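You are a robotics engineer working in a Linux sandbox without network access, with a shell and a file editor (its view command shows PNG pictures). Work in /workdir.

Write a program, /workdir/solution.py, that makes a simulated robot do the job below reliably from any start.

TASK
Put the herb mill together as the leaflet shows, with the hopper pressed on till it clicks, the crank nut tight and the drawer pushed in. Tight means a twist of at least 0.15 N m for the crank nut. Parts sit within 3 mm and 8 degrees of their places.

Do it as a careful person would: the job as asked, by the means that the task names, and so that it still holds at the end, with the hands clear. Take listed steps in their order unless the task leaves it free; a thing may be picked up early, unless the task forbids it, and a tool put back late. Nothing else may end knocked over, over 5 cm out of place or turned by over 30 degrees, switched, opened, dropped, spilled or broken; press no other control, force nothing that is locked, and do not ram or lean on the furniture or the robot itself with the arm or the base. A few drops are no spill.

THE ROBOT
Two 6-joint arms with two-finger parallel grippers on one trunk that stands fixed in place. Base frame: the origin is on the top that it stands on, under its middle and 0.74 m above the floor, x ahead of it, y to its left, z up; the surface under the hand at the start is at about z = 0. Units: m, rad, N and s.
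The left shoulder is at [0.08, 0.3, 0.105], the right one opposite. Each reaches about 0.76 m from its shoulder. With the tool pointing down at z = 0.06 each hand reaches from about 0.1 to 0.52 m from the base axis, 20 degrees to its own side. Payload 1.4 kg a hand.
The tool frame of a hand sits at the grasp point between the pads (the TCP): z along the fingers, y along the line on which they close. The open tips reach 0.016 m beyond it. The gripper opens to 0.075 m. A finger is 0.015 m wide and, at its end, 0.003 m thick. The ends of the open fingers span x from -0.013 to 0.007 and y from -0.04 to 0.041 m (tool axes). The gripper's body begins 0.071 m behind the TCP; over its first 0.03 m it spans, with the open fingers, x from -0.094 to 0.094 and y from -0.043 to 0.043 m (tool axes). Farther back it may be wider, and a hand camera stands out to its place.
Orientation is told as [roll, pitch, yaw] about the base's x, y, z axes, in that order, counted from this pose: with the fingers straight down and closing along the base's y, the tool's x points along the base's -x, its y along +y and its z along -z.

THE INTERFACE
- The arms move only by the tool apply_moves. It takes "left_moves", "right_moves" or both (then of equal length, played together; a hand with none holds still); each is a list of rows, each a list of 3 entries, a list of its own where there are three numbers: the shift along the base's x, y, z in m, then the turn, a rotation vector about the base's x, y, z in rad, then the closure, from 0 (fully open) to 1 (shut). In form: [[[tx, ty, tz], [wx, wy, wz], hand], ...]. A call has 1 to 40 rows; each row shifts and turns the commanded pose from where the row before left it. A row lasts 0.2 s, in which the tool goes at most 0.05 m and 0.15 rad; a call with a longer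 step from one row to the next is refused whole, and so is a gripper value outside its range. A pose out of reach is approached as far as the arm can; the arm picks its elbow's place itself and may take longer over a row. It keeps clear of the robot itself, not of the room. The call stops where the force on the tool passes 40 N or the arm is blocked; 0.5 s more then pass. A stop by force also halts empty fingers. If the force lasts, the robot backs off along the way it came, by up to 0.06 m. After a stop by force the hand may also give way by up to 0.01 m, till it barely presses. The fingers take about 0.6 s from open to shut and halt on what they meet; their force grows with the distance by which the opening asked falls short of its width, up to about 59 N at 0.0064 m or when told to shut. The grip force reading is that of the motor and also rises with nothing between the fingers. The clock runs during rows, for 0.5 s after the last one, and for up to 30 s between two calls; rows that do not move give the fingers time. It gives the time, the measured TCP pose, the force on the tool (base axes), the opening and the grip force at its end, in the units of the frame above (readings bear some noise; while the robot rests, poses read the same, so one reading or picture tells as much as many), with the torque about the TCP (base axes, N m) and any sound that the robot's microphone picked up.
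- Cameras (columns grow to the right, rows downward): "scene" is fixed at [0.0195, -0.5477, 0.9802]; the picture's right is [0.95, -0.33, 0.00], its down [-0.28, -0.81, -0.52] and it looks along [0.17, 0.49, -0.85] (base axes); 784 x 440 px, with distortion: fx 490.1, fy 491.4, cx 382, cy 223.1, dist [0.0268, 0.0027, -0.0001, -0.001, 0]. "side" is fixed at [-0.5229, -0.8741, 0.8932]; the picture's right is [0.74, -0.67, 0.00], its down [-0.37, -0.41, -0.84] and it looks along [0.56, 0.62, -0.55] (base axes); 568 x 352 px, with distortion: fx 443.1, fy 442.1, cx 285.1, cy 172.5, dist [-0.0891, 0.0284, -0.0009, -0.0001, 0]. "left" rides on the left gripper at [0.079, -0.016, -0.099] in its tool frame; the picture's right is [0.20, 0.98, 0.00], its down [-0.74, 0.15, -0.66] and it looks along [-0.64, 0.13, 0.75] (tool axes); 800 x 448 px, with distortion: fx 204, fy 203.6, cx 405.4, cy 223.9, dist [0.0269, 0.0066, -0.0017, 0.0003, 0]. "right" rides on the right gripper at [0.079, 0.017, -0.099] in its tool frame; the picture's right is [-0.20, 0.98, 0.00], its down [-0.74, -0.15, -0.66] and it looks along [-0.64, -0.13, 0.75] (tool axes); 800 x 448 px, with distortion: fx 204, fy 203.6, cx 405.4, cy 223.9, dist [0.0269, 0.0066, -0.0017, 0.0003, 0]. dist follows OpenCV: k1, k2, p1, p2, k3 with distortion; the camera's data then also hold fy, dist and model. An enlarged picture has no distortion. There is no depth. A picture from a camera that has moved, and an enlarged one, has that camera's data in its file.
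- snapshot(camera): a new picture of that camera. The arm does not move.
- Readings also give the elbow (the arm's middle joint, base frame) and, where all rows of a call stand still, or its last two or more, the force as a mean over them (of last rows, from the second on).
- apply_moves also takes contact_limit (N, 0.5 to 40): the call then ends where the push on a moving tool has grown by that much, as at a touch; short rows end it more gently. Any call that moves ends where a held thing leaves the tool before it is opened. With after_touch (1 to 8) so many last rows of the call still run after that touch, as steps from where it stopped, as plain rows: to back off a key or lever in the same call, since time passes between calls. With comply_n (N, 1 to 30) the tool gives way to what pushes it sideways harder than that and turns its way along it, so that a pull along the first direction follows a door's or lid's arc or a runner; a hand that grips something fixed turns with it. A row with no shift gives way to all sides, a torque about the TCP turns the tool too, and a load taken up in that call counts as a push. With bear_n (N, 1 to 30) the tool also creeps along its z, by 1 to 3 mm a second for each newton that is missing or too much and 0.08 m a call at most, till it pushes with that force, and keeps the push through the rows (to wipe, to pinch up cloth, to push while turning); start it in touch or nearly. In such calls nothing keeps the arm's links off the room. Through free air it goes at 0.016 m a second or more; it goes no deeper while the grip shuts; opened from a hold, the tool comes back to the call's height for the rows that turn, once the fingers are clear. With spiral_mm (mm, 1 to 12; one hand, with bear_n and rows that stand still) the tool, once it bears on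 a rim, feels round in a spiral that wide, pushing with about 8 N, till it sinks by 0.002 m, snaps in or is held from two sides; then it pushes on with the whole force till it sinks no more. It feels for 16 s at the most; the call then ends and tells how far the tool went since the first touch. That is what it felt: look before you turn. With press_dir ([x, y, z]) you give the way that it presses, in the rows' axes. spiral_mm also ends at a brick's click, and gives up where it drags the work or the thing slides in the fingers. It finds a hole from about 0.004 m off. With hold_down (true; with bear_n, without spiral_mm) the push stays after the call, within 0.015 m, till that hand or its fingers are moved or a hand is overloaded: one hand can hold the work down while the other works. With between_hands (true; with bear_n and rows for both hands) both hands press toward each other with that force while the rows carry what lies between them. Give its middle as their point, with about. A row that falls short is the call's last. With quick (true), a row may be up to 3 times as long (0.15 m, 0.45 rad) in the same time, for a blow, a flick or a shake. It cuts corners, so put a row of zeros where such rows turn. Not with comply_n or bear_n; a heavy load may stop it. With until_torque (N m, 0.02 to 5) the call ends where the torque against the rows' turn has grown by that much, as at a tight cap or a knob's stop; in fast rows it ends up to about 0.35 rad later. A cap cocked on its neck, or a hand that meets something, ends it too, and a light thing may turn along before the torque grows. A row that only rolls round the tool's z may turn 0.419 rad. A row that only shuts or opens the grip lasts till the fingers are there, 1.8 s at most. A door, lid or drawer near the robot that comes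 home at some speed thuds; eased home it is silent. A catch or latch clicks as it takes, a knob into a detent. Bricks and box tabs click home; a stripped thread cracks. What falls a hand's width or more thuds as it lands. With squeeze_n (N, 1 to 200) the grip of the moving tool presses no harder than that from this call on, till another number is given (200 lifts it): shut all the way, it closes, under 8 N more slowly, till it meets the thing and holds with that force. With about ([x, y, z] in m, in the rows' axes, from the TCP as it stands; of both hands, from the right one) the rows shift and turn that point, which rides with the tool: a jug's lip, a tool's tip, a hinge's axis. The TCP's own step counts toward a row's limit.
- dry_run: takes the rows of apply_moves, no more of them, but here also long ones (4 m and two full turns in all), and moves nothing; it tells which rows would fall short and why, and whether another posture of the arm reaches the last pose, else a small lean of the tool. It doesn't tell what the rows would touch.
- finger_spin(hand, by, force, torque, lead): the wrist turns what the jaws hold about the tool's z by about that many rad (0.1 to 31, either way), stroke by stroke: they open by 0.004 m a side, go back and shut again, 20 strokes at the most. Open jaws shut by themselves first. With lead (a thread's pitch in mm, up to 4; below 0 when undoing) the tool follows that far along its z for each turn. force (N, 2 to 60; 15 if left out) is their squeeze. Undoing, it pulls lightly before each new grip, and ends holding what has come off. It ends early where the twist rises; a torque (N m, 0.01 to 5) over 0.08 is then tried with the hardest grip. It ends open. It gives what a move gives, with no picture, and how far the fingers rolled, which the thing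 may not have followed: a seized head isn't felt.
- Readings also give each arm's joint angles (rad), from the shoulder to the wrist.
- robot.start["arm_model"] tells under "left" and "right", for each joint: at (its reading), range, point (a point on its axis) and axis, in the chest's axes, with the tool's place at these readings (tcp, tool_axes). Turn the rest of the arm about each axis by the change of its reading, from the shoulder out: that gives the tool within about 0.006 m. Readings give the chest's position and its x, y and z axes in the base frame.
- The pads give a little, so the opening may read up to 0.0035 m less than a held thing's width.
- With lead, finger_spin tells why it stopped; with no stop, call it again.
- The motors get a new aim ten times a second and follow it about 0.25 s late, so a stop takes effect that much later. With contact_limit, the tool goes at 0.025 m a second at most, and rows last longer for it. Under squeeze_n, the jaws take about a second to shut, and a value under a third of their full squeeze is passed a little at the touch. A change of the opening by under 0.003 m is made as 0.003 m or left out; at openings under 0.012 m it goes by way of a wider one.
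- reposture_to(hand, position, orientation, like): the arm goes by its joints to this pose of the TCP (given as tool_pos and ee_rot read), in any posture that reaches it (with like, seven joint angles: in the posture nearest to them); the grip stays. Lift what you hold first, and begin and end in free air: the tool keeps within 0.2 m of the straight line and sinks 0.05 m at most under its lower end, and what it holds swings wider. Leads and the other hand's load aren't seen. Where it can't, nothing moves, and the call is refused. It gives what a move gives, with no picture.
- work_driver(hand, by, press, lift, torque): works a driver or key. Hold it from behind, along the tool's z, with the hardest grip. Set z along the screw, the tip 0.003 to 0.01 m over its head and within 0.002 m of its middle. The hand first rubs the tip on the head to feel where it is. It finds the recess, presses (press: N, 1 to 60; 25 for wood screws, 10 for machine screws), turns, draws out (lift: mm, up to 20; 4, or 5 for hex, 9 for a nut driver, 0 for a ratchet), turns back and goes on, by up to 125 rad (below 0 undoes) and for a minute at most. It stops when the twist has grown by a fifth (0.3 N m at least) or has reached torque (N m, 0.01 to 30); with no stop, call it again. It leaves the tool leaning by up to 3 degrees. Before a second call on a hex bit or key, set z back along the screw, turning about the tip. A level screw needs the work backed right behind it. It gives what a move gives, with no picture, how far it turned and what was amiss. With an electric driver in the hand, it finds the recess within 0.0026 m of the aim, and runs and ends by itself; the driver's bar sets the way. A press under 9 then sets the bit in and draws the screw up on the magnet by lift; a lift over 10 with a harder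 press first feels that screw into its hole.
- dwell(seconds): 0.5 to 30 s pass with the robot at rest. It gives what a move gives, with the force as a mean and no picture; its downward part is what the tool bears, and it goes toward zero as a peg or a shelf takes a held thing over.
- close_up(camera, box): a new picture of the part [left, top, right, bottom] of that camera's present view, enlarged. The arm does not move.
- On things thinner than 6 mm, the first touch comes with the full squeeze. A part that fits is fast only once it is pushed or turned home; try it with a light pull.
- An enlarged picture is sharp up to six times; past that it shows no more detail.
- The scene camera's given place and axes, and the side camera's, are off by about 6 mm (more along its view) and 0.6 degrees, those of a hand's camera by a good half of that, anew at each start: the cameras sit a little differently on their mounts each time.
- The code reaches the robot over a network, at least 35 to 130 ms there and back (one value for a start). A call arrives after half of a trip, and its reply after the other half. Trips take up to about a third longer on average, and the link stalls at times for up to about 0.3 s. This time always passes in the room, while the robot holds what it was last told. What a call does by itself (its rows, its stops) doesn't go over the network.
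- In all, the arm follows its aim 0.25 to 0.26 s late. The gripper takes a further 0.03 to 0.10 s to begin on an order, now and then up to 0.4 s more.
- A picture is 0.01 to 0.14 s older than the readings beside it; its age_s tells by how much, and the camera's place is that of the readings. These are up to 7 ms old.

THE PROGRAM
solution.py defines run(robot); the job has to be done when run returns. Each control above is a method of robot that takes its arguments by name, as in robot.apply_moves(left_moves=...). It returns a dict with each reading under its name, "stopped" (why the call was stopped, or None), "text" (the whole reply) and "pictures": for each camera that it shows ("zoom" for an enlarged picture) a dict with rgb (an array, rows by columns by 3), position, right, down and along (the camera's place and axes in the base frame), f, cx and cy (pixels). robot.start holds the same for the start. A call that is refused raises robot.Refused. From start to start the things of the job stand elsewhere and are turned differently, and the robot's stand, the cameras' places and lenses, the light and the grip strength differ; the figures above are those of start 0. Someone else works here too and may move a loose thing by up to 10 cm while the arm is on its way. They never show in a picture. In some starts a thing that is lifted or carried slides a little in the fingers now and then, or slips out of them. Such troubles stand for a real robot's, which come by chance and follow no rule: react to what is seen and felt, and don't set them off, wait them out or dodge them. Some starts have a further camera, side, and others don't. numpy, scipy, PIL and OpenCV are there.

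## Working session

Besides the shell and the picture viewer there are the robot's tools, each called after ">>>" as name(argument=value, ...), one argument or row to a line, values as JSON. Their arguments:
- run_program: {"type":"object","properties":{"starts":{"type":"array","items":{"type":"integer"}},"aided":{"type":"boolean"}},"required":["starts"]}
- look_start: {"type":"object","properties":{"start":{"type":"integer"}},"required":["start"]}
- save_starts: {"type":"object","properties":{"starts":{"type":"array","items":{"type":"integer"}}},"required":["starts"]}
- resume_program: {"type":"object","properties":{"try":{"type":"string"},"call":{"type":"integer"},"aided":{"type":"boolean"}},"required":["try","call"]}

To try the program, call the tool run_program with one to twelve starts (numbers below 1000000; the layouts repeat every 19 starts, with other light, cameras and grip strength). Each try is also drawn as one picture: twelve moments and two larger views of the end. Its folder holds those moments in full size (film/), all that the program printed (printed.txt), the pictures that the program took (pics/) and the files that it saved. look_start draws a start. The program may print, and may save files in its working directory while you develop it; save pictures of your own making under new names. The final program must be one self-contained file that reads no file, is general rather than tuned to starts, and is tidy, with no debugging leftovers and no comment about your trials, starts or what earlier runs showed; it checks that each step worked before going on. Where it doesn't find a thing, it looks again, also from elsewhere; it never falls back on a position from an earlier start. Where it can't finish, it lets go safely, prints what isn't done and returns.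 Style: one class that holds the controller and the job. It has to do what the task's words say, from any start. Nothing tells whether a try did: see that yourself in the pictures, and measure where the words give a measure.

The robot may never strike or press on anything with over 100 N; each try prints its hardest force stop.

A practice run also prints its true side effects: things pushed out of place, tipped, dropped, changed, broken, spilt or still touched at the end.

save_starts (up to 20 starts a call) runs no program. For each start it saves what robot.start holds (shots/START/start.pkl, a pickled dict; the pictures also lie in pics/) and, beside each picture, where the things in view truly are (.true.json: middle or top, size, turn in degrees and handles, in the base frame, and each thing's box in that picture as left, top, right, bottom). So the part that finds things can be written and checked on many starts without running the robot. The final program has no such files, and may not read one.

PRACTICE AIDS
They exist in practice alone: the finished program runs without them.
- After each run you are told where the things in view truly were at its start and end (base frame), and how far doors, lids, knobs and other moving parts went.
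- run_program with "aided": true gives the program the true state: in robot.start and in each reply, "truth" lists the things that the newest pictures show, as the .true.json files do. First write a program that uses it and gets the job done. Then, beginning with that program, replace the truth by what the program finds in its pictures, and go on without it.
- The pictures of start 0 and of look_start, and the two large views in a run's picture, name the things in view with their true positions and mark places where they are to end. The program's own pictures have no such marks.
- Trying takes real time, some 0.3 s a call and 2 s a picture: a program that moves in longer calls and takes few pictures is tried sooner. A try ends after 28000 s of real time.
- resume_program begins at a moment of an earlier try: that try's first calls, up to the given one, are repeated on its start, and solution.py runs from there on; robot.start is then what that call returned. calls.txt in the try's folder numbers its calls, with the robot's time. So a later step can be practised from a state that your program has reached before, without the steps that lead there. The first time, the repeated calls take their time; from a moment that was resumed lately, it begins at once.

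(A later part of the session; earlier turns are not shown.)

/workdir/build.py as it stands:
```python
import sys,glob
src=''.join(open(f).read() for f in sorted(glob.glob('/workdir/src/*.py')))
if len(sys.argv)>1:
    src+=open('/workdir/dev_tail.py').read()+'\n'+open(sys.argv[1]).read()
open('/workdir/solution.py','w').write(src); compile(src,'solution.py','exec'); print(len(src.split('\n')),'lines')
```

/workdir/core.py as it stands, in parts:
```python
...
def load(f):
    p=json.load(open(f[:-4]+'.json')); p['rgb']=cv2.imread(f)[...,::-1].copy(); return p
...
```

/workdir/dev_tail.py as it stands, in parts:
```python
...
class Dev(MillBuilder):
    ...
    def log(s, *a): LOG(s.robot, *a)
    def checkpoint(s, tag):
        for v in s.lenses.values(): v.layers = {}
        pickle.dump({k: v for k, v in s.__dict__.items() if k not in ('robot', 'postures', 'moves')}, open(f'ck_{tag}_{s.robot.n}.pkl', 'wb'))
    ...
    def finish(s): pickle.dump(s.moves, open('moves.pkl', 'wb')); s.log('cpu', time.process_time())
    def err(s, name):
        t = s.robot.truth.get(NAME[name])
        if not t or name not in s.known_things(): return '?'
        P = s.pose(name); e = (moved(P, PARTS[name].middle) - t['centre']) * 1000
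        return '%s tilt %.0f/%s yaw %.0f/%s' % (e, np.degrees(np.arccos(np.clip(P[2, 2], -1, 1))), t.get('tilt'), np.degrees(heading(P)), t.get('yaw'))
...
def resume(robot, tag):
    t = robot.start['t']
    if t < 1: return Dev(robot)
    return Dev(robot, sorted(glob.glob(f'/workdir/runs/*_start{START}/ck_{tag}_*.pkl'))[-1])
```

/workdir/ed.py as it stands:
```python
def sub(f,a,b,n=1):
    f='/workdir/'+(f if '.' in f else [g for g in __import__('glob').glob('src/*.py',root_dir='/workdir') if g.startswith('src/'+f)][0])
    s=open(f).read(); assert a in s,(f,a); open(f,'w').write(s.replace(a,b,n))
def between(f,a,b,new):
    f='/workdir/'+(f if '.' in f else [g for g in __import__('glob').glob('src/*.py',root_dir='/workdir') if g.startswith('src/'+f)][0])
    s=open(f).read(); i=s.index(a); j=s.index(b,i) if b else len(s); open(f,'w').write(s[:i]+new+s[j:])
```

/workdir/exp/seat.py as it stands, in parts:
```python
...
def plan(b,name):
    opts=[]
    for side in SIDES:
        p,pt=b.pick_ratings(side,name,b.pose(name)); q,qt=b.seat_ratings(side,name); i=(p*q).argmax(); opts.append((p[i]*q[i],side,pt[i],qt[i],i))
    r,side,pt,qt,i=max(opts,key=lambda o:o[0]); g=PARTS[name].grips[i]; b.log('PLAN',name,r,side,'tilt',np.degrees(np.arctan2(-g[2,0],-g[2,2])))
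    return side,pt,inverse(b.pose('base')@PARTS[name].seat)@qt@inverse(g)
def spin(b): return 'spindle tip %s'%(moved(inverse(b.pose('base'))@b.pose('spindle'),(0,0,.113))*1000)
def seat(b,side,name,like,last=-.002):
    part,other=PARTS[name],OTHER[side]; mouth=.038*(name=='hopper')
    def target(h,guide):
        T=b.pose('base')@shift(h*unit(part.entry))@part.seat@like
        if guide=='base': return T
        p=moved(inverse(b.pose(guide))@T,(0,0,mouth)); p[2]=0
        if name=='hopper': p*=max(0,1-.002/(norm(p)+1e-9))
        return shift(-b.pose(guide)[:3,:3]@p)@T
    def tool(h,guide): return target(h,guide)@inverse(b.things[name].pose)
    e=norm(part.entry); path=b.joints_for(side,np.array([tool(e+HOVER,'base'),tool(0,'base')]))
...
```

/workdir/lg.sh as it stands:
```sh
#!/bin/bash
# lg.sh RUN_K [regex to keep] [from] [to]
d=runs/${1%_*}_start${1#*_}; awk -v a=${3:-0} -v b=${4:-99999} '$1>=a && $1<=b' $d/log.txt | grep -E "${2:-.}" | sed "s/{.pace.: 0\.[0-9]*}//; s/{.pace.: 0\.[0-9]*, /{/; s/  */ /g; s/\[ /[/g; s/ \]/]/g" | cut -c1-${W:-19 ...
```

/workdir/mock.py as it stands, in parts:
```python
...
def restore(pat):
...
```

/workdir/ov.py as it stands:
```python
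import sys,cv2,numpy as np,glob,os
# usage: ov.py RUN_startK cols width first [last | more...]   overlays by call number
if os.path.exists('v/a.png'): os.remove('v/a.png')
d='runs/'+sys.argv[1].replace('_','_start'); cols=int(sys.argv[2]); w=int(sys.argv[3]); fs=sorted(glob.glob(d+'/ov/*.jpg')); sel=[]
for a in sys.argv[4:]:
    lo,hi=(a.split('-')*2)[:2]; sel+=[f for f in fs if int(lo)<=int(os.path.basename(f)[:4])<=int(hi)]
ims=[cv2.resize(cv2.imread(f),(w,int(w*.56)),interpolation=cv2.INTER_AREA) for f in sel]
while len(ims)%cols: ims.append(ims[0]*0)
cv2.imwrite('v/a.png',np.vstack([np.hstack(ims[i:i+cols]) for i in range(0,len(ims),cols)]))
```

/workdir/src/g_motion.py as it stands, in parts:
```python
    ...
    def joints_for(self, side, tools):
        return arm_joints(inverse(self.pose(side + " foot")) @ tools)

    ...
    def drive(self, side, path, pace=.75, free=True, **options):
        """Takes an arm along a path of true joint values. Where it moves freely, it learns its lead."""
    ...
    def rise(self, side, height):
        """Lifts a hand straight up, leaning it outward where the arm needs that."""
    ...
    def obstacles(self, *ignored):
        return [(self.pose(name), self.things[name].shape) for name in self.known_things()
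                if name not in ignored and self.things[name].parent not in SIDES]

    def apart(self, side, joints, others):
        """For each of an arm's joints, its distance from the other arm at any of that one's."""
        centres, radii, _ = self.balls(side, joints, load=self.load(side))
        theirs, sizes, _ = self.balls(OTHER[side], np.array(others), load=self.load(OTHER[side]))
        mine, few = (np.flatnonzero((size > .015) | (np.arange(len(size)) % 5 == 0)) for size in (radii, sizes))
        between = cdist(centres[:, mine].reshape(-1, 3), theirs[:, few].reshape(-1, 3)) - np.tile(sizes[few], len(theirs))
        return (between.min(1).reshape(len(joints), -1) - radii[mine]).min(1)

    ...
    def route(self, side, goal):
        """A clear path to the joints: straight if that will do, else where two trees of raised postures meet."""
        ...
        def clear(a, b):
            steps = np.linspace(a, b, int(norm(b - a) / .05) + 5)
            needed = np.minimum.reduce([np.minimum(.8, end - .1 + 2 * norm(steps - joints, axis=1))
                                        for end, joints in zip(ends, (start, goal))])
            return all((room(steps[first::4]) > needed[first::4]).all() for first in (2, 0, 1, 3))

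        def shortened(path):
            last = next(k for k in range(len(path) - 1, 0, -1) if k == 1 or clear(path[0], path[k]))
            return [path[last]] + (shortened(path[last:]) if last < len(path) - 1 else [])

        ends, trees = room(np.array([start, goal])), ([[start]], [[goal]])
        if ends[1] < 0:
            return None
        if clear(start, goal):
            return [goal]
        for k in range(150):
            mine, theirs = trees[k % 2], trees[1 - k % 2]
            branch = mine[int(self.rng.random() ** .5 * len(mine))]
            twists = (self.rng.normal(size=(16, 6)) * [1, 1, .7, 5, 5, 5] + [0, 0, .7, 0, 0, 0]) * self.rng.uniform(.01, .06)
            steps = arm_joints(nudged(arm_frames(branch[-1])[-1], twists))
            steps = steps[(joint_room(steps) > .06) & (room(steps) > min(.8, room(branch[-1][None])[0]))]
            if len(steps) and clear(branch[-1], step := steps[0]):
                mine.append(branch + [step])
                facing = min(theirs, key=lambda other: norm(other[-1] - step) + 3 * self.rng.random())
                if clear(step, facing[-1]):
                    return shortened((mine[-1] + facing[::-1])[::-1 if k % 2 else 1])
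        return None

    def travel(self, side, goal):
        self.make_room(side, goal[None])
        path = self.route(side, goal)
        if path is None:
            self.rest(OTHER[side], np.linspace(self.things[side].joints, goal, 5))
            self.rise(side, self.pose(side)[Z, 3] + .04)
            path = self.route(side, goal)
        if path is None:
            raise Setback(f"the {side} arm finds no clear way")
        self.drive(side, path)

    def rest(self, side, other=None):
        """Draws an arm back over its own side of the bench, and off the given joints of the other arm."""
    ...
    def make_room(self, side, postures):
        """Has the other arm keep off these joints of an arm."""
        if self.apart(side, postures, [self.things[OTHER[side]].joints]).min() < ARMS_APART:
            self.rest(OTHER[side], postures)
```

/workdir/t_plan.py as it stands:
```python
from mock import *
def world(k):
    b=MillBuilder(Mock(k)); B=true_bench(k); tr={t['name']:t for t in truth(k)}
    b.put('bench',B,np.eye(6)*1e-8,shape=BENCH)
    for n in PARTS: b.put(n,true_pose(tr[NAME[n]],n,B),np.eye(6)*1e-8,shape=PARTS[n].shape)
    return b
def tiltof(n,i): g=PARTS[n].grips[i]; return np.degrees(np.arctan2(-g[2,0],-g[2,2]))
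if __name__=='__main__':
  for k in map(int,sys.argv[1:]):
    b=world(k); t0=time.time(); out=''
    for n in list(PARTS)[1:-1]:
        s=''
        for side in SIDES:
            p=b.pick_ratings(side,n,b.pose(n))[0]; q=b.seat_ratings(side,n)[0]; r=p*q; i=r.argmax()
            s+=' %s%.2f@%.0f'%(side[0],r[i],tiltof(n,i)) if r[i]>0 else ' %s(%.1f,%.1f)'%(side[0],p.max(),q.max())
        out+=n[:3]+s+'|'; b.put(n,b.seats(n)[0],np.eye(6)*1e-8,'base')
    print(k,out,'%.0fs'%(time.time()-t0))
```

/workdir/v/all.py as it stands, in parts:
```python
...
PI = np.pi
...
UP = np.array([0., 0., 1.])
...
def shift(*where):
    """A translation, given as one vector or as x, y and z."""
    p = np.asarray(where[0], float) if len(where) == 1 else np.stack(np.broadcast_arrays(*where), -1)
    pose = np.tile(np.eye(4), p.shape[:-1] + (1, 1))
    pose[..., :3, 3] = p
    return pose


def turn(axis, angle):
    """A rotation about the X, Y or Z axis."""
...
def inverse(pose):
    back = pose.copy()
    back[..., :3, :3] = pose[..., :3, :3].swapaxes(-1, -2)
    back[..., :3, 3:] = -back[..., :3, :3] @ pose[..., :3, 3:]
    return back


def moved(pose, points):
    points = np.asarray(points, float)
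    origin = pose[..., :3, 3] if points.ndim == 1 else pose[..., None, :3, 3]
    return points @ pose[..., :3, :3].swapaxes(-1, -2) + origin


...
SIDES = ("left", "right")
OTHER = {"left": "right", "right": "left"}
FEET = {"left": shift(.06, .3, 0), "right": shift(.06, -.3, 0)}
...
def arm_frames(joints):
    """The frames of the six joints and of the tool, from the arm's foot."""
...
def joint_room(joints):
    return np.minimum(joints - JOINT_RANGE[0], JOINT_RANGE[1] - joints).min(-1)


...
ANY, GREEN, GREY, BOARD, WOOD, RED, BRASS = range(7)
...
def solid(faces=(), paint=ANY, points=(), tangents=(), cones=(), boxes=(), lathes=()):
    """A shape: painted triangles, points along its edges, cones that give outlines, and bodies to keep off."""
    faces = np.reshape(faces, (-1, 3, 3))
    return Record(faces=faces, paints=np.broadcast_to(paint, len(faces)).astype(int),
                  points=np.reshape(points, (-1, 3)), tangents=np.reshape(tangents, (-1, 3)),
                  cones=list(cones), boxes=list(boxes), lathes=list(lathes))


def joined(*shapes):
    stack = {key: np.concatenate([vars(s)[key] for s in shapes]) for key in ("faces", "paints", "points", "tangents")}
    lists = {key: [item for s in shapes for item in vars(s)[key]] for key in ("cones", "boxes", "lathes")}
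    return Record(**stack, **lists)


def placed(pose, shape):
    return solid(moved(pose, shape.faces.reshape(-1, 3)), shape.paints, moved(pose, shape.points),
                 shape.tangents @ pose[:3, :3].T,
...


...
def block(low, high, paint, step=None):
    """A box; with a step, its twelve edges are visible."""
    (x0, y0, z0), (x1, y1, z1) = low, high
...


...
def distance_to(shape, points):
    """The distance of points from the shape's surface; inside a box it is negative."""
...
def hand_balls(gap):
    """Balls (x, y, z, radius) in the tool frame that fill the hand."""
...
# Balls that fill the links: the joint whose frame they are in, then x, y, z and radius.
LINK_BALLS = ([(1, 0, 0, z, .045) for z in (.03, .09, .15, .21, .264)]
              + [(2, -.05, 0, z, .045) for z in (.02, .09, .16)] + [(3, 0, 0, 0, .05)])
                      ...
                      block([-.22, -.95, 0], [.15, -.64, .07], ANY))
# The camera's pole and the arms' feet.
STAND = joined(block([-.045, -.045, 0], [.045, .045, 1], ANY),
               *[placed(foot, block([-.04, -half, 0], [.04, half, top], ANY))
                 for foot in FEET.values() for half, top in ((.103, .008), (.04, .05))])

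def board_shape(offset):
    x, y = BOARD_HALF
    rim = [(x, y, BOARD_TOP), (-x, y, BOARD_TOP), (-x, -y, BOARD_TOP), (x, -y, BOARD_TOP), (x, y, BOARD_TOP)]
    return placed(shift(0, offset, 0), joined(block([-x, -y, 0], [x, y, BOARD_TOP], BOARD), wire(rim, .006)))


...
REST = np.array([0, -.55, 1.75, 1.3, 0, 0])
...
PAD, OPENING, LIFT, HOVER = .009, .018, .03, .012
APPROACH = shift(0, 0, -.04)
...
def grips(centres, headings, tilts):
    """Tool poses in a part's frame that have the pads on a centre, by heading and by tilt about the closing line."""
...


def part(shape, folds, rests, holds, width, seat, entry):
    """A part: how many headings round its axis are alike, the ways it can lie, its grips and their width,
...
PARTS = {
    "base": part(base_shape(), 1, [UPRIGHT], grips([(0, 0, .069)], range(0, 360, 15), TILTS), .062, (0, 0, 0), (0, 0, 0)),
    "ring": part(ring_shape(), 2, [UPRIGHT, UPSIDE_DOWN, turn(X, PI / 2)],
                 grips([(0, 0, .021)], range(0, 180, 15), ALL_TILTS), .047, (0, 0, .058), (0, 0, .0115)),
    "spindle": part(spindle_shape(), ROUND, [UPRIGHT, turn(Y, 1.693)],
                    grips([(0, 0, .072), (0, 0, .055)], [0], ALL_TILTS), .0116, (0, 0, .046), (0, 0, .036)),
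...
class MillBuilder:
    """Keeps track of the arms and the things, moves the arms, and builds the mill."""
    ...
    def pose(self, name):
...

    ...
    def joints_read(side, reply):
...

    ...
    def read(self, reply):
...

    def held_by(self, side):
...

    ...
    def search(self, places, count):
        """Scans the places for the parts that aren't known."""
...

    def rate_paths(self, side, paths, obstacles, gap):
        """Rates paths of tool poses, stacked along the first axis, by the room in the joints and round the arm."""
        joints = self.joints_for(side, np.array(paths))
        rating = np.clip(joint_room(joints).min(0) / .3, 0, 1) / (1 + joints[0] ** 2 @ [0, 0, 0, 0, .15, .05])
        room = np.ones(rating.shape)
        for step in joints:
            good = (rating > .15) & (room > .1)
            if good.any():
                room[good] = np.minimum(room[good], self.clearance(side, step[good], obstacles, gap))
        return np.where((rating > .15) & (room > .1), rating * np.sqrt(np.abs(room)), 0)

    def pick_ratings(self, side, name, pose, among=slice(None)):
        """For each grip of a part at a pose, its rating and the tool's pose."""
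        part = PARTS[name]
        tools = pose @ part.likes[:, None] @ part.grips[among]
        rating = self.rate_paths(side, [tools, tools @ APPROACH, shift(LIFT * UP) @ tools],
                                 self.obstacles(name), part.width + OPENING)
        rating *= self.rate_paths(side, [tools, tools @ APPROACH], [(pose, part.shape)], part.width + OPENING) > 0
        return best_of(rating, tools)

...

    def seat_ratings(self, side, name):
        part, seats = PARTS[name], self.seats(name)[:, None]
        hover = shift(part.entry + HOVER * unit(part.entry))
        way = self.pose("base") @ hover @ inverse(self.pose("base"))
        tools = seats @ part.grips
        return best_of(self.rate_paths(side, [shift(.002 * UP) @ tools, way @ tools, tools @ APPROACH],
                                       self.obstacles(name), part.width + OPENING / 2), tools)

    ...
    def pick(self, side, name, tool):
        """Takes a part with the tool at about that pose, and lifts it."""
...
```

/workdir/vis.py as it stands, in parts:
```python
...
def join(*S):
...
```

```bash
cd /workdir; cat > t2.py <<'E'
from core import *
import re
np.set_printoptions(precision=0,suppress=True,linewidth=200)
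o=pickle.load(open('runs/017_start0/probes.pkl','rb'))
def balls(side,q,gap):
    fr=[FEET[side]@f for f in arm_frames(q)]; l=hand_balls(gap)
    return np.concatenate([moved(fr[-1],l[:,:3])]+[moved(fr[j],[c]) for j,*c,_ in LINK_BALLS],-2),np.r_[l[:,3],[b[-1] for b in LINK_BALLS]]
N=len(hand_balls(0)); lab=['fin%d'%(1000*b[2]) if i<N-18 else 'palm' if i<N-6 else 'body' if i<N-3 else 'cam%d'%(i-N+3) for i,b in enumerate(hand_balls(0))]+['up%d'%i for i in range(5)]+['fore%d'%i for i in range(3)]+['wrist']
res=[]
for tag,side,qs,oq,oa,cl,ocl,text in o:
    m=re.search(r'\(row (\d+): ([^;]*)',text); k=int(m[1]) if m else 40; why=m[2][-9:] if m else 'ok'
    c,r=balls(side,qs[:k+1],.075*(1-cl))
    if tag=='body':
        foot=FEET[side][:3,3]; h=c[:,:N]
        d={'col':np.hypot(norm(h[...,:2]-foot[:2],axis=-1),np.maximum(0,h[...,2]-.105))-r[:N],'pole':norm(h[...,:2],axis=-1)-r[:N],'up':norm(h[:,:,None]-c[:,None,N:N+5],axis=-1).min(-1)-r[:N],'foot':distance_to(SimpleNamespace(boxes=STAND.boxes[1:],lathes=[]),h.reshape(-1,3)).reshape(h.shape[:2])-r[:N]} if (SimpleNamespace:=Record) else 0
        res.append((tag,why,' '.join('%s %3.0f %-6s'%(n,v[-1].min()*1000,lab[v[-1].argmin()]) for n,v in d.items()),min(v[-1].min() for n,v in d.items() if n!='foot')))
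    else:
        c2,r2=balls(OTHER[side],oq,.075*(1-ocl)); D=cdist(c[-1],c2)-r[:,None]-r2; i,j=np.unravel_index(D.argmin(),D.shape)
        res.append((tag,why,'%3.0f %s %s'%(D.min()*1000,lab[i],lab[j]),D.min()))
for tag in ('body',):
  for why in sorted({r[1] for r in res if r[0]==tag}):
    rs=sorted([r for r in res if r[:2]==(tag,why)],key=lambda r:r[3]); print(tag,why,len(rs))
    for r in (rs[:8] if why=='ok' else rs[::3]+rs[-5:]): print('  ',r[2])
for why in sorted({r[1] for r in res if r[0]=='arm'}):
    rs=sorted([r for r in res if r[:2]==('arm',why)],key=lambda r:r[3]); print('arm',why,len(rs),'; '.join(r[2] for r in (rs[:22] if why=='ok' else rs[::4]+rs[-12:])))
E
python3 t2.py
```

```text
body ok 40
   col 229 body   pole -10 cam0   up 201 body   foot 127 fin12 
   col 229 fin-63 pole  -6 palm   up 189 fin-63 foot 182 fin12 
   col 276 cam0   pole   0 cam0   up 172 cam0   foot  97 fin-13
   col 335 cam0   pole  17 body   up 252 body   foot  92 fin12 
   col  88 fin12  pole  79 body   up  18 cam0   foot  47 fin12 
   col 202 cam0   pole  22 body   up 185 cam0   foot 132 cam0  
   col 261 cam0   pole  35 cam0   up 162 cam0   foot 100 fin-63
   col  64 fin-63 pole 198 cam0   up  41 cam0   foot  79 fin8  
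body ot's body 70
   col 227 cam0   pole -13 cam2   up 177 cam0   foot 155 fin-63
   col 202 cam0   pole  -4 palm   up 153 cam0   foot 147 fin12 
   col 152 cam0   pole   4 fin-63 up 143 cam0   foot  91 cam0  
   col 193 cam0   pole   5 palm   up 161 cam0   foot 158 cam0  
   col  53 fin12  pole 241 cam0   up  14 cam0   foot  30 fin12 
   col 140 cam0   pole  16 palm   up 120 cam0   foot  92 fin12 
   col  43 cam0   pole 179 body   up  18 cam0   foot  61 fin12 
   col  75 cam0   pole 297 cam0   up  19 cam0   foot  60 fin12 
   col  40 cam0   pole 286 cam0   up  22 cam0   foot  93 cam0  
   col  40 cam0   pole 169 fin12  up  27 cam0   foot  71 cam0  
   col  61 cam0   pole 340 cam0   up  34 cam0   foot  77 fin12 
   col  50 cam0   pole 186 body   up  39 cam0   foot  31 fin12 
   col  65 cam0   pole 320 cam0   up  42 cam0   foot  28 fin12 
   col  59 cam0   pole 180 fin-63 up  45 cam0   foot  47 fin12 
   col  63 fin-23 pole 217 cam0   up  47 cam0   foot  52 fin12 
   col  61 fin-23 pole 337 fin-63 up  50 fin-49 foot  37 fin12 
   col  60 fin-49 pole 187 body   up  52 cam0   foot  24 fin8  
   col  58 fin-63 pole 279 fin-63 up  53 fin-63 foot  43 fin8  
   col  66 fin-49 pole 242 palm   up  55 fin-63 foot  40 fin12 
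   col  68 fin-23 pole 131 fin-63 up  59 fin-49 foot  44 fin12 
   col  65 fin-63 pole 342 body   up  61 fin-63 foot  61 fin12 
   col  65 fin-63 pole 195 fin-63 up  63 fin-63 foot  63 fin8  
   col  93 cam0   pole 355 cam0   up  71 cam0   foot  51 fin12 
   col  92 cam0   pole 101 fin-63 up  83 cam0   foot  14 fin12 
   col  68 fin-63 pole 266 fin-63 up  64 fin-63 foot  51 fin-5 
   col  93 cam0   pole 355 cam0   up  71 cam0   foot  51 fin12 
   col  91 cam0   pole 373 cam0   up  75 cam0   foot   9 fin12 
   col 102 cam0   pole 376 cam0   up  83 cam0   foot  22 fin12 
   col  92 cam0   pole 101 fin-63 up  83 cam0   foot  14 fin12 
arm ok 61 -48 cam0 body; -42 cam0 palm; -40 cam0 body; -36 cam0 palm; -34 cam0 palm; -34 palm palm; -31 cam0 palm; -27 palm palm; -26 palm palm; -26 palm palm; -25 palm fin-63; -25 cam0 palm; -24 palm fin-63; -24 fin-63 palm; -23 fin-63 palm; -23 palm palm; -21 cam0 palm; -21 palm palm; -20 palm fin-63; -20 cam0 palm; -20 palm fin-23; -19 fin-63 fin-49
arm other arm 119 -41 body fin-63; -38 body palm; -35 body fin-63; -32 palm body; -32 body palm; -29 palm palm; -27 cam2 palm; -27 body fin-63; -26 palm palm; -25 palm palm; -24 palm palm; -23 palm fin-63; -22 body fin-63; -20 palm palm; -20 palm palm; -19 fin-49 palm; -19 palm fin-49; -18 palm palm; -18 fin-63 fin-63; -17 palm fin-63; -17 palm palm; -16 fin-49 palm; -14 palm palm; -13 cam1 palm; -11 palm palm; -10 palm palm;  -2 palm fin-63;   6 palm fin-63;  11 fin-35 palm;  17 body palm;   4 palm palm;   6 palm fin-63;   7 palm fin-63;   9 palm palm;  11 palm fin-63;  11 fin-35 palm;  13 fin-63 fin-63;  16 fin-63 fin-63;  17 palm palm;  17 body palm;  20 palm fin-63;  36 palm palm
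```

```bash
cd /workdir; cat > t3.py <<'E'
exec(open('t2.py').read().split('res=[]')[0])
from scipy.optimize import minimize
A=[];B=[];Yv=[];G=[]
for tag,side,qs,oq,oa,cl,ocl,text in o:
    if tag!='arm': continue
    m=re.search(r'\(row (\d+): ([^;]*)',text); k=int(m[1]) if m else 41
    T2=FEET[OTHER[side]]@arm_frames(oq)[-1]
    for kk,y in ((k,1),(k-1,0),(k-4,0)):
        if 0<=kk<=40: A.append(FEET[side]@arm_frames(qs[kk])[-1]); B.append(T2); Yv.append(y); G.append((cl,ocl))
A,B,Yv=np.array(A),np.array(B),np.array(Yv)
def dist(p):
    pts=np.linspace([p[0],0,p[1]],[p[2],0,p[3]],12); return norm(moved(A,pts)[:,:,None]-moved(B,pts)[:,None],axis=-1).min((1,2))
def loss(p): return np.logaddexp(0,(dist(p)-p[4])/.002*(2*Yv-1)).mean()
for p0 in ([-.044,-.166,0,0,.07],[-.044,-.166,-.044,-.08,.08],[0,-.166,0,-.05,.07]):
    r=minimize(loss,p0,method='Nelder-Mead',options=dict(maxiter=1500)); print(r.x*1000,r.fun); d=dist(r.x); print(np.percentile(d[Yv==1],[0,10,50,90,97,100])*1000,np.percentile(d[Yv==0],[0,3,10,50])*1000)
E
python3 t3.py
```

```text
[-189.  -17.   22.  -29.   15.] 2.0702931327834877
[  4.   9.  24.  48.  61. 103.] [ 4.  8. 10. 27.]
[ -14. -121.  -67. -182.  120.] 1.1412363276663255
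[ 82.  96. 118. 134. 148. 167.] [ 93. 103. 117. 144.]
[ -14. -121.  -67. -182.  120.] 1.1412503908149592
[ 82.  96. 118. 134. 149. 167.] [ 93. 103. 117. 144.]
```

```bash
cd /workdir; cat > t_e.py <<'E'
from ed import *
sub('b','for z in (.03, .09, .15, .21, .264)]','for z in (.15, .21, .264)]')
between('b',"# The camera's pole and the arms' feet.",'\n\ndef board_shape','''# The camera's pole, the arms' feet, and the room that the robot keeps free round its shoulders.
STAND = joined(block([-.045, -.045, 0], [.045, .045, 1], ANY),
               *[placed(foot, block([-.04, -half, 0], [.04, half, top], ANY))
                 for foot in FEET.values() for half, top in ((.103, .008), (.04, .05))],
               solid(lathes=[(foot, np.array([(.06, 0), (.06, .14), (0, .17)])) for foot in FEET.values()]))
''')
between('i','    def rate_paths','    def pick_ratings','''    def rate_paths(self, side, paths, obstacles, gap, margin=.02):
        """Rates paths of tool poses, stacked along the first axis, by the room in the joints and round the arm.

        The last pose of a path is where the arm travels to and from, so it should have a margin.
        """
        joints = self.joints_for(side, np.array(paths))
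        rating = np.clip(joint_room(joints).min(0) / .3, 0, 1) / (1 + joints[0] ** 2 @ [0, 0, 0, 0, .15, .05])
        room = np.ones(rating.shape)
        for k, step in enumerate(joints):
            good = (rating > .15) & (room > .1)
            if good.any():
                clearance = self.clearance(side, step[good], obstacles, gap, margin=margin * (k == len(joints) - 1))
                room[good] = np.minimum(room[good], clearance)
        return np.where((rating > .15) & (room > .1), rating * np.sqrt(np.abs(room)), 0)

''')
sub('i','[tools, tools @ APPROACH, shift(LIFT * UP) @ tools]','[tools, shift(LIFT * UP) @ tools, tools @ APPROACH]')
sub('i','[(pose, part.shape)], part.width + OPENING) > 0','[(pose, part.shape)], part.width + OPENING, 0) > 0')
E
python3 t_e.py; cat > t1.py <<'E'
from mock import *
np.set_printoptions(precision=2,suppress=True,linewidth=200)
b=restore('014_start0/ck_ring*'); name='spindle'
print(b.clearance('left',np.array([[-.88,-.91,2.37,1.23,.14,-.06],REST]),b.obstacles(),margin=.025))
for side in SIDES:
    p,pt=b.pick_ratings(side,name,b.pose(name)); q,qt=b.seat_ratings(side,name); i=(p*q).argmax(); print(side,p[i],q[i],i); g=PARTS[name].grips[i]; print('tilt',np.degrees(np.arctan2(-g[2,0],-g[2,2])))
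    goal=b.joints_for(side,pt[i]@APPROACH); print('goal',goal,'start',b.things[side].joints)
    b.things[side].gap=.03
    for k in range(4): t=time.time(); r=b.route(side,goal); print(None if r is None else len(r),'%.2f'%(time.time()-t))
E
python3 t1.py
```

```text
[-0.64  1.  ]
left 0.9505361336027593 0.9999488359830442 75
tilt 22.500000000000007
goal [-1.27 -0.63  2.34  1.23 -0.3  -0.98] start [-0.06  0.1   1.86  0.99  0.55 -0.09]
3 0.73
2 0.21
3 2.21
3 0.91
right 0.9872210834403441 0.9996477445133712 32
tilt 60.00000000000001
goal [ 1.34  0.01  2.27 -0.17 -0.21 -0.1 ] start [0.76 0.43 1.27 1.19 0.12 0.5 ]
1 0.03
1 0.03
1 0.03
1 0.03
```

```bash
cd /workdir; python3 build.py exp/e3.py
```

```text
1632 lines
```

>>> resume_program(
  try="014_start0",
  call=108,
  aided=true,
)

```text
start 0: the program crashed; ended at 212 s after 12 calls; force stops 0; side effects: none; picture: runs/018_start0/film.png
truly, at the start (base frame, m): mill base middle [0.356, -0.025, 0.035], turned -60.0 degrees; ring burr middle [0.2, 0.041, 0.012], turned -126.0 degrees; burr spindle middle [0.13, 0.167, 0.056], turned 5.0 degrees; bearing bush middle [0.327, -0.212, 0.018], turned -63.0 degrees; hopper lid middle [0.378, -0.376, 0.019], turned 75.0 degrees; mill crank middle [0.145, -0.132, 0.017], turned 58.0 degrees; mill drawer middle [0.37, 0.364, 0.027], turned 150.0 degrees; mill hopper middle [0.253, 0.221, 0.038], turned -71.0 degrees; crank nut middle [0.293, -0.415, 0.015], turned -161.0 degrees; parts board middle [0.316, 0.277, 0.009], turned -90.0 degrees; parts board middle [0.318, -0.303, 0.004], turned -90.0 degrees; leaflet middle [0.578, -0.012, 0.133], turned -90.0 degrees
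truly, at the end (base frame, m): mill base middle [0.356, -0.025, 0.035], turned -60.0 degrees; ring burr middle [0.366, -0.019, 0.07], turned 120.0 degrees; burr spindle middle [0.128, -0.109, 0.013], turned 39.0 degrees; bearing bush middle [0.327, -0.212, 0.018], turned -63.0 degrees; hopper lid middle [0.378, -0.376, 0.019], turned 75.0 degrees; mill crank middle [0.145, -0.132, 0.017], turned 58.0 degrees; mill drawer middle [0.37, 0.364, 0.027], turned 150.0 degrees; mill hopper middle [0.253, 0.221, 0.038], turned -71.0 degrees; crank nut middle [0.293, -0.415, 0.015], turned -161.0 degrees; parts board middle [0.316, 0.277, 0.009], turned -90.0 degrees; leaflet middle [0.578, -0.012, 0.133], turned -90.0 degrees; parts board middle [0.318, -0.303, 0.004], turned -90.0 degrees
Traceback (most recent call last):
  File "solution.py", line 1630, in run
    seat(b,side,name,like)
    ~~~~^^^^^^^^^^^^^^^^^^
  File "solution.py", line 1594, in seat
    b.make_room(side,path); b.travel(side,path[0])
                            ~~~~~~~~^^^^^^^^^^^^^^
  File "solution.py", line 1206, in travel
    self.drive(side, path)
    ~~~~~~~~~~^^^^^^^^^^^^
  File "solution.py", line 1543, in drive
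    try: return super().drive(side, path, *a, **k)
                ~~~~~~~~~~~~~^^^^^^^^^^^^^^^^^^^^^
  File "solution.py", line 1068, in drive
    raise Setback(f"the {side} arm was {reply['stopped']}")
<run_path>.Setback: the right arm was stopped in row 11 (right hand): the held thing left the tool; the commanded pose is now the measured one
```

```bash
cd /workdir; W=260 ./lg.sh 018_0; python3 ov.py 018_0 3 500 108-130
```

```text
 108 0.0 PLAN spindle 0.9868733293971866 right tilt 60.00000000000001
 110 199.3 drive right by [-222.1 145.5 -37.] to [132.3 122.4 98.3] err [1.4 2.1 3.5 7.5 0.3 -4.1] dq [-2. 0.2 -9.6 1.6 0.8 2.9] F [1.3 4.2 0.4] 
 111 199.3 match right spindle score 0.56 sur 3 n 331 d [-0.4 -2.6 -2.4 -5.8 -11.3 2.7] sd [3.1 2.8 3.4 10. 8.8 8.5] px/mm 3.4
 112 200.8 drive right by [-1.1 17.3 -18.6] to [132.1 142.9 86.3] err [0.7 0.5 1.1 2.2 -3.1 -1.9] dq [-0.1 -0.9 -1.9 0.2 2.8 -1.3] F [0. -5. -0.3] 
 113 200.8 match right spindle score 0.53 sur 1 n 329 d [-0.6 -0.2 -0.6 2.5 -3.4 1.5] sd [1.4 1.5 1.8 7. 5. 7.6] px/mm 3.6
 114 202.2 drive right by [-0.3 10.8 -8.7] to [132. 154.4 79.6] err [-0.3 0.2 1. -1.3 -1.7 -0.3] dq [1.8 -1.6 -3.8 6.4 2.8 -0.6] F [-0.3 -4.6 -0.2] 
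 115 202.2 match right spindle score 0.57 sur 1 n 327 d [-0.2 0.2 0.1 3.5 -3.4 0.9] sd [1.1 1.1 1.2 5.9 4.2 7.5] px/mm 3.7
 116 203.3 drive right by [1.4 2.3 -3.1] to [132. 156.9 78.] err [0.1 0.6 0.7 3. -3.5 -1.6] dq [1.5 -0.5 -0.2 -2.8 4.2 -0.9] F [-1.3 -3.5 0.] 
 118 206.7 drive right by [0. -0. 30.] to [132.9 157.6 109.] err [-1.1 -5.1 -10.1 -36.4 7.1 -2.4] dq [1.2 7.7 5.9 23.2 3.1 1.3] F [-0.7 1.2 -4.6] 
 119 206.7 match right spindle score 0.51 sur 4 n 280 d [1.1 1. -1.4 16.9 -7. 0.4] sd [1.1 1.1 1. 30.1 30.2 30.1] px/mm 3.7
 119 206.7 gap 11.0 [1.2 -2.7 1.2] tilt 1/2 yaw -0/5.0
 120 212.4 REPLY ['heard: thud', 'stopped in row 11 (right hand): the held thing left the tool; the commanded pose is now the measured one']
 120 212.4 drive right by [237.2 -180.7 71.1] to [367.8 -28.4 170.7] err [-189. -29.1 70.5 -179.9 361.4 -710.5] dq [193.1 -1406.2 1656. -1331.9 -14.6 1717.5] F [-0.5 -0.6 -0.8] 
 120 212.4 cpu 4.125328319
```

View /workdir/v/a.png

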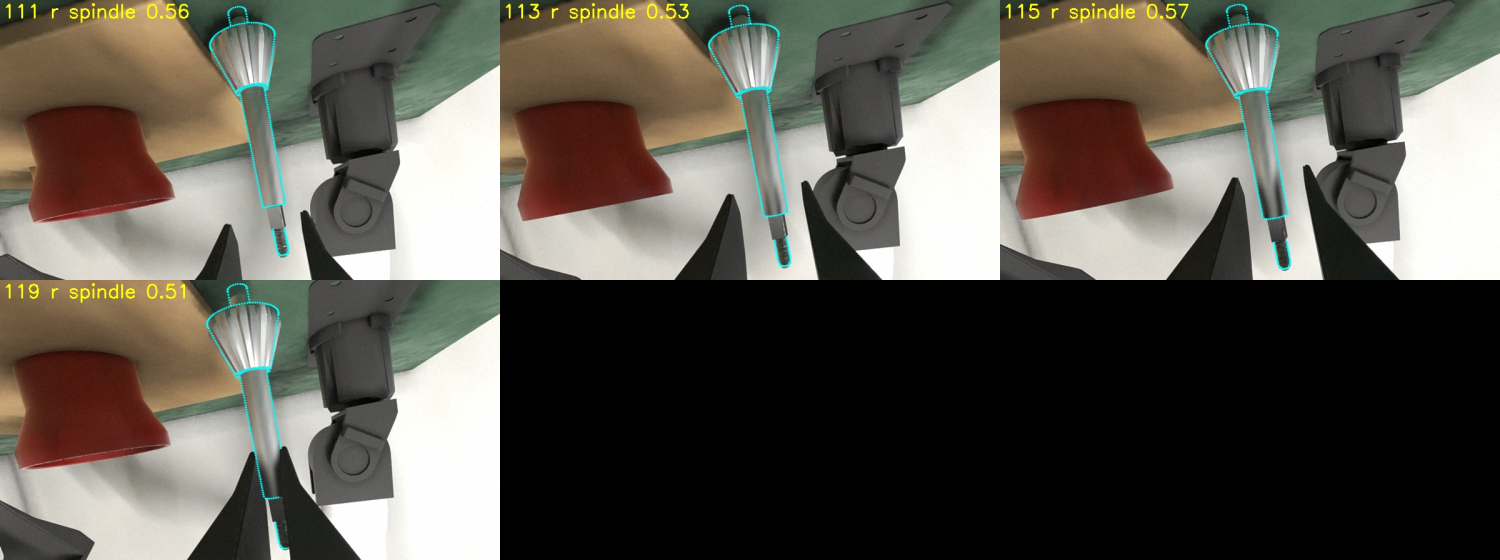

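View /workdir/runs/018_start0/film.png

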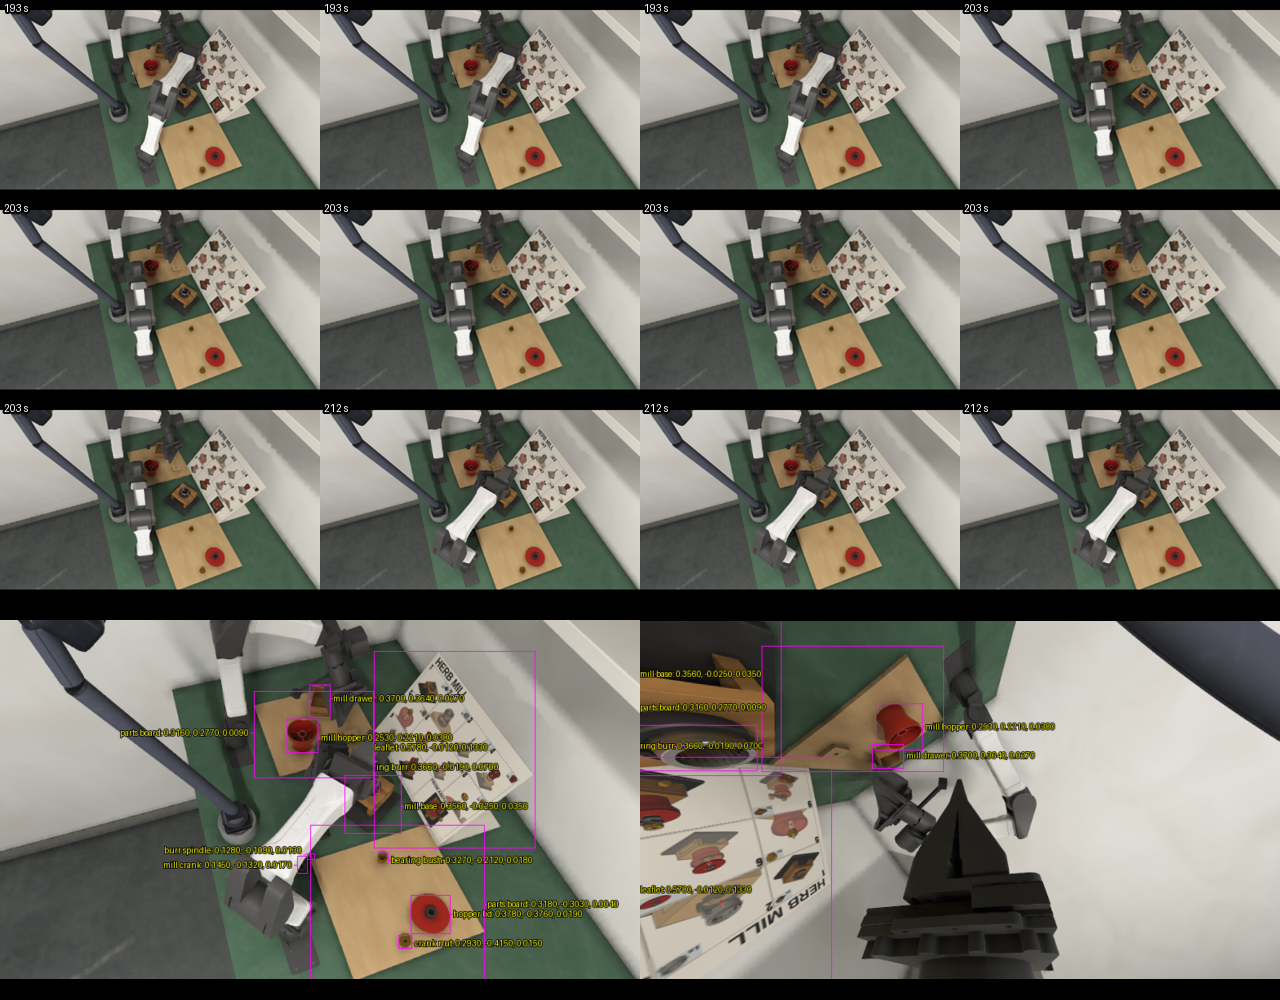

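```bash
cd /workdir; cat > t_e.py <<'E'
from ed import *
between('g','        def shortened(path)','        ends, trees','''        def shortened(path):
            for _ in range(25):
                ahead = np.r_[0, np.cumsum(norm(np.diff(path, axis=0), axis=1))]
                near, far = np.sort(np.clip(self.rng.uniform(-.2, 1.2, 2), 0, 1)) * ahead[-1]
                a, b = (np.array([np.interp(at, ahead, joint) for joint in path.T]) for at in (near, far))
                if norm(b - a) < far - near - .05 and clear(a, b):
                    path = np.vstack([path[ahead < near], a, b, path[ahead > far]])
            return list(path[1:])

''')
sub('g','shortened((mine[-1] + facing[::-1])[::-1 if k % 2 else 1])','shortened(np.array(mine[-1] + facing[::-1])[::-1 if k % 2 else 1])')
sub('g','''        self.make_room(side, goal[None])
        path = self.route(side, goal)
        if path is None:
            self.rest(OTHER[side], np.linspace(self.things[side].joints, goal, 5))
            self.rise(side, self.pose(side)[Z, 3] + .04)
            path = self.route(side, goal)
''','''        self.make_room(side, np.linspace(self.things[side].joints, goal, 8))
        path = self.route(side, goal)
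        if path is None:
            self.rise(side, self.pose(side)[Z, 3] + .04)
            path = self.route(side, goal)
''')
sub('g',"        self.drive(side, path)\n\n    def rest","        self.drive(side, path, pace=.45 if self.held_by(side) else .75)\n\n    def rest")
E
python3 t_e.py; python3 t1.py; cat > t2.py <<'E'
from mock import *
np.set_printoptions(precision=2,suppress=True,linewidth=200)
b=restore('018_start0/ck_held*'); side='right'; part=PARTS['spindle']
goal=b.joints_for(side,b.pose('base')@shift(0,0,.048)@part.seat@turn(Z,np.arange(24)*PI/12)@inverse(b.things['spindle'].pose)); goal=goal[np.argmin(norm(goal[:,4:],axis=1))]
print(b.things[side].joints,goal,b.apart(side,np.linspace(b.things[side].joints,goal,8),[b.things['left'].joints]))
print(b.clearance(side,np.linspace(b.things[side].joints,goal,12),b.obstacles(),load=b.load(side),margin=.025))
for k in range(3): t=time.time(); r=b.route(side,goal); print(np.array(r),'%.2f'%(time.time()-t))
E
python3 t2.py
```

```text
[-0.64  1.  ]
left 0.9505361336027593 0.9999488359830442 75
tilt 22.500000000000007
goal [-1.27 -0.63  2.34  1.23 -0.3  -0.98] start [-0.06  0.1   1.86  0.99  0.55 -0.09]
4 0.68
5 0.65
5 1.36
5 0.31
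right 0.9872210834403441 0.9996477445133712 32
tilt 60.00000000000001
goal [ 1.34  0.01  2.27 -0.17 -0.21 -0.1 ] start [0.76 0.43 1.27 1.19 0.12 0.5 ]
1 0.03
1 0.03
1 0.03
1 0.03
[ 1.37  0.12  2.12 -0.1  -0.18 -0.09] [ 0.72 -0.17  2.1   0.19 -0.05 -0.02] [0.1  0.09 0.1  0.09 0.08 0.1  0.13 0.16]
[0.82 0.8  1.   1.   1.   1.   1.   1.   1.   0.76 0.24 0.75]
[[ 1.3   0.1   2.05  0.02 -0.2  -0.09]
 [ 1.   -0.02  1.97  0.21 -0.1  -0.05]
 [ 0.75 -0.13  1.98  0.26  0.04 -0.01]
 [ 0.72 -0.17  2.1   0.19 -0.05 -0.02]] 0.46
[[ 1.26  0.02  2.23 -0.23 -0.17 -0.06]
 [ 0.82 -0.38  2.35 -0.03  0.07 -0.02]
 [ 0.72 -0.17  2.1   0.19 -0.05 -0.02]] 0.27
[[ 1.36  0.1   2.13 -0.1  -0.18 -0.1 ]
 [ 1.22 -0.02  2.17 -0.05 -0.17 -0.07]
 [ 1.09 -0.11  2.19 -0.   -0.16 -0.04]
 [ 0.72 -0.3   2.2   0.17 -0.09  0.02]
 [ 0.72 -0.17  2.1   0.19 -0.05 -0.02]] 0.35
```

```bash
cd /workdir; python3 build.py exp/e3.py
```

```text
1636 lines
```

>>> resume_program(
  try="014_start0",
  call=108,
  aided=true,
)

```text
start 0: the program crashed; ended at 217 s after 14 calls; force stops 0; side effects: mill spindle is still touched; picture: runs/019_start0/film.png
truly, at the start (base frame, m): mill base middle [0.356, -0.025, 0.035], turned -60.0 degrees; ring burr middle [0.2, 0.041, 0.012], turned -126.0 degrees; burr spindle middle [0.13, 0.167, 0.056], turned 5.0 degrees; bearing bush middle [0.327, -0.212, 0.018], turned -63.0 degrees; hopper lid middle [0.378, -0.376, 0.019], turned 75.0 degrees; mill crank middle [0.145, -0.132, 0.017], turned 58.0 degrees; mill drawer middle [0.37, 0.364, 0.027], turned 150.0 degrees; mill hopper middle [0.253, 0.221, 0.038], turned -71.0 degrees; crank nut middle [0.293, -0.415, 0.015], turned -161.0 degrees; parts board middle [0.316, 0.277, 0.009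], turned -90.0 degrees; parts board middle [0.318, -0.303, 0.004], turned -90.0 degrees; leaflet middle [0.578, -0.012, 0.133], turned -90.0 degrees
truly, at the end (base frame, m): mill base middle [0.356, -0.025, 0.035], turned -60.0 degrees; ring burr middle [0.366, -0.019, 0.07], turned 120.0 degrees; burr spindle middle [0.322, 0.026, 0.169], turned 43.0 degrees; bearing bush middle [0.327, -0.212, 0.018], turned -63.0 degrees; hopper lid middle [0.378, -0.376, 0.019], turned 75.0 degrees; mill crank middle [0.145, -0.132, 0.017], turned 58.0 degrees; mill drawer middle [0.37, 0.364, 0.027], turned 150.0 degrees; mill hopper middle [0.253, 0.221, 0.038], turned -71.0 degrees; crank nut middle [0.293, -0.415, 0.015], turned -161.0 degrees; parts board middle [0.316, 0.277, 0.009], turned -90.0 degrees; leaflet middle [0.578, -0.012, 0.133], turned -90.0 degrees; parts board middle [0.318, -0.303, 0.004], turned -90.0 degrees
Traceback (most recent call last):
  File "solution.py", line 1634, in run
    seat(b,side,name,like)
    ~~~~^^^^^^^^^^^^^^^^^^
  File "solution.py", line 1598, in seat
    b.make_room(side,path); b.travel(side,path[0])
                            ~~~~~~~~^^^^^^^^^^^^^^
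  File "solution.py", line 1210, in travel
    self.drive(side, path, pace=.45 if self.held_by(side) else .75)
    ~~~~~~~~~~^^^^^^^^^^^^^^^^^^^^^^^^^^^^^^^^^^^^^^^^^^^^^^^^^^^^^
  File "solution.py", line 1547, in drive
    try: return super().drive(side, path, *a, **k)
                ~~~~~~~~~~~~~^^^^^^^^^^^^^^^^^^^^^
  File "solution.py", line 1066, in drive
    reply = self.send(side, twists, **options)
  File "solution.py", line 1045, in send
    raise Setback(f"the {side} arm can't get there")
<run_path>.Setback: the right arm can't get there
```

```bash
cd /workdir; W=330 ./lg.sh 019_0 'REPLY|drive|PLAN' | tail -5
```

```text
 117 206.1 drive right by [2. 2.4 -3.4] to [132. 156.8 78.1] err [0.1 0.9 1.9 0.9 -1.1 5.7] dq [-1.5 -0.6 -7.5 7.8 -5.8 -4.5] F [-1.5 -5. -0.2] 
 118 207.1 drive right by [-0.1 -0.9 -1.9] to [132. 156.8 78.1] err [-0.2 -0.1 0.2 0.6 1.6 1.7] dq [-0.5 -0.6 0.2 0.1 -2.7 0.3] F [0.2 1.3 2.5] 
 120 210.5 drive right by [0. -0. 30.] to [132.5 156.9 108.6] err [-0.7 -4.6 -11.6 -37.2 7.4 -1.5] dq [0. 12.7 6.1 19.1 1.2 0.4] F [0.2 -0.2 -3.9] 
 122 217.3 REPLY ['right hand out of reach, approached as far as the arm can: row 26 (row 26: joint 4 at its end (1 is at the shoulder); short by 0.013 m and 0.052 rad)']
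 122 217.3 drive right by [238.1 -180.2 73.] to [368.7 -28. 170.6] err [-46.4 49.2 20.8 -218.5 -312.8 -111.7] dq [282. -555.2 720.5 -783.4 292.6 646.5] F [-5.9 -2.9 -5.3] 
```

```bash
cd /workdir; cat > t2.py <<'E'
from mock import *
np.set_printoptions(precision=3,suppress=True,linewidth=200)
b=restore('019_start0/ck_held*'); st=b.robot.start
for j in st['arm_model']['right']['joints'] if 'joints' in st['arm_model']['right'] else st['arm_model']['right']: print(j)
print(MillBuilder.joints_read('right',st))
m=pickle.load(open('runs/019_start0/moves.pkl','rb'))[-1]; print(m[1:7])
E
python3 t2.py
```

```text
at
range
point
axis
slides
tcp
tool_axes
[ 0.009  0.451  1.289  1.422 -0.013  0.014]
(array([ 1.373,  0.112,  2.12 , -0.127, -0.172, -0.11 ]), array([ 1.36 ,  0.073,  2.095, -0.139, -0.171, -0.101]), array([-1., -1., -1.,  1.,  1.,  1.]), array([ 0.737,  0.498,  0.963,  1.526, -0.654, -1.512]), array([ 0.727,  0.511,  0.942,  1.526, -0.671, -1.521]), array([-1.,  1., -1.,  1., -1., -1.]))
```

```bash
cd /workdir; cat > t_e.py <<'E'
from ed import *
sub('g','        if ends[1] < 0:','        if ends[1] < 0 or joint_room(goal) < 0:')
sub('i','def seat_ratings(self, side, name):','def seat_ratings(self, side, name, holds):')
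sub('i','tools = seats @ part.grips\n','tools = seats @ holds\n')
sub('exp/seat.py','b.seat_ratings(side,name)','b.seat_ratings(side,name,PARTS[name].grips)')
sub('exp/seat.py',"    return side,pt,inverse(b.pose('base')@PARTS[name].seat)@qt@inverse(g)","    return side,pt")
sub('exp/seat.py',"def seat(b,side,name,like,last=-.002):\n","def seat(b,side,name,last=-.002):\n    r,t=b.seat_ratings(side,name,inverse(b.things[name].pose)[None]); like=inverse(b.pose('base')@PARTS[name].seat)@t[0]@b.things[name].pose; b.log('SEAT',r)\n")
E
python3 t_e.py; cat > exp/r3.py <<'E'
def run(robot):
    b=resume(robot,'ring'); b.fitted=['ring']
    try:
        for name in ('spindle','hopper'):
            side,pt=plan(b,name); b.pick(side,name,pt); b.log('gap',b.things[side].gap*1000,b.err(name)); b.checkpoint('held'+name)
            seat(b,side,name)
    finally: b.finish()
E
sed -i 's/seat_ratings(side,name)/seat_ratings(side,name,PARTS[name].grips)/' t_plan.py t1.py
cat exp/seat.py exp/r3.py > exp/e3.py; python3 build.py exp/e3.py
```

```text
1637 lines
```

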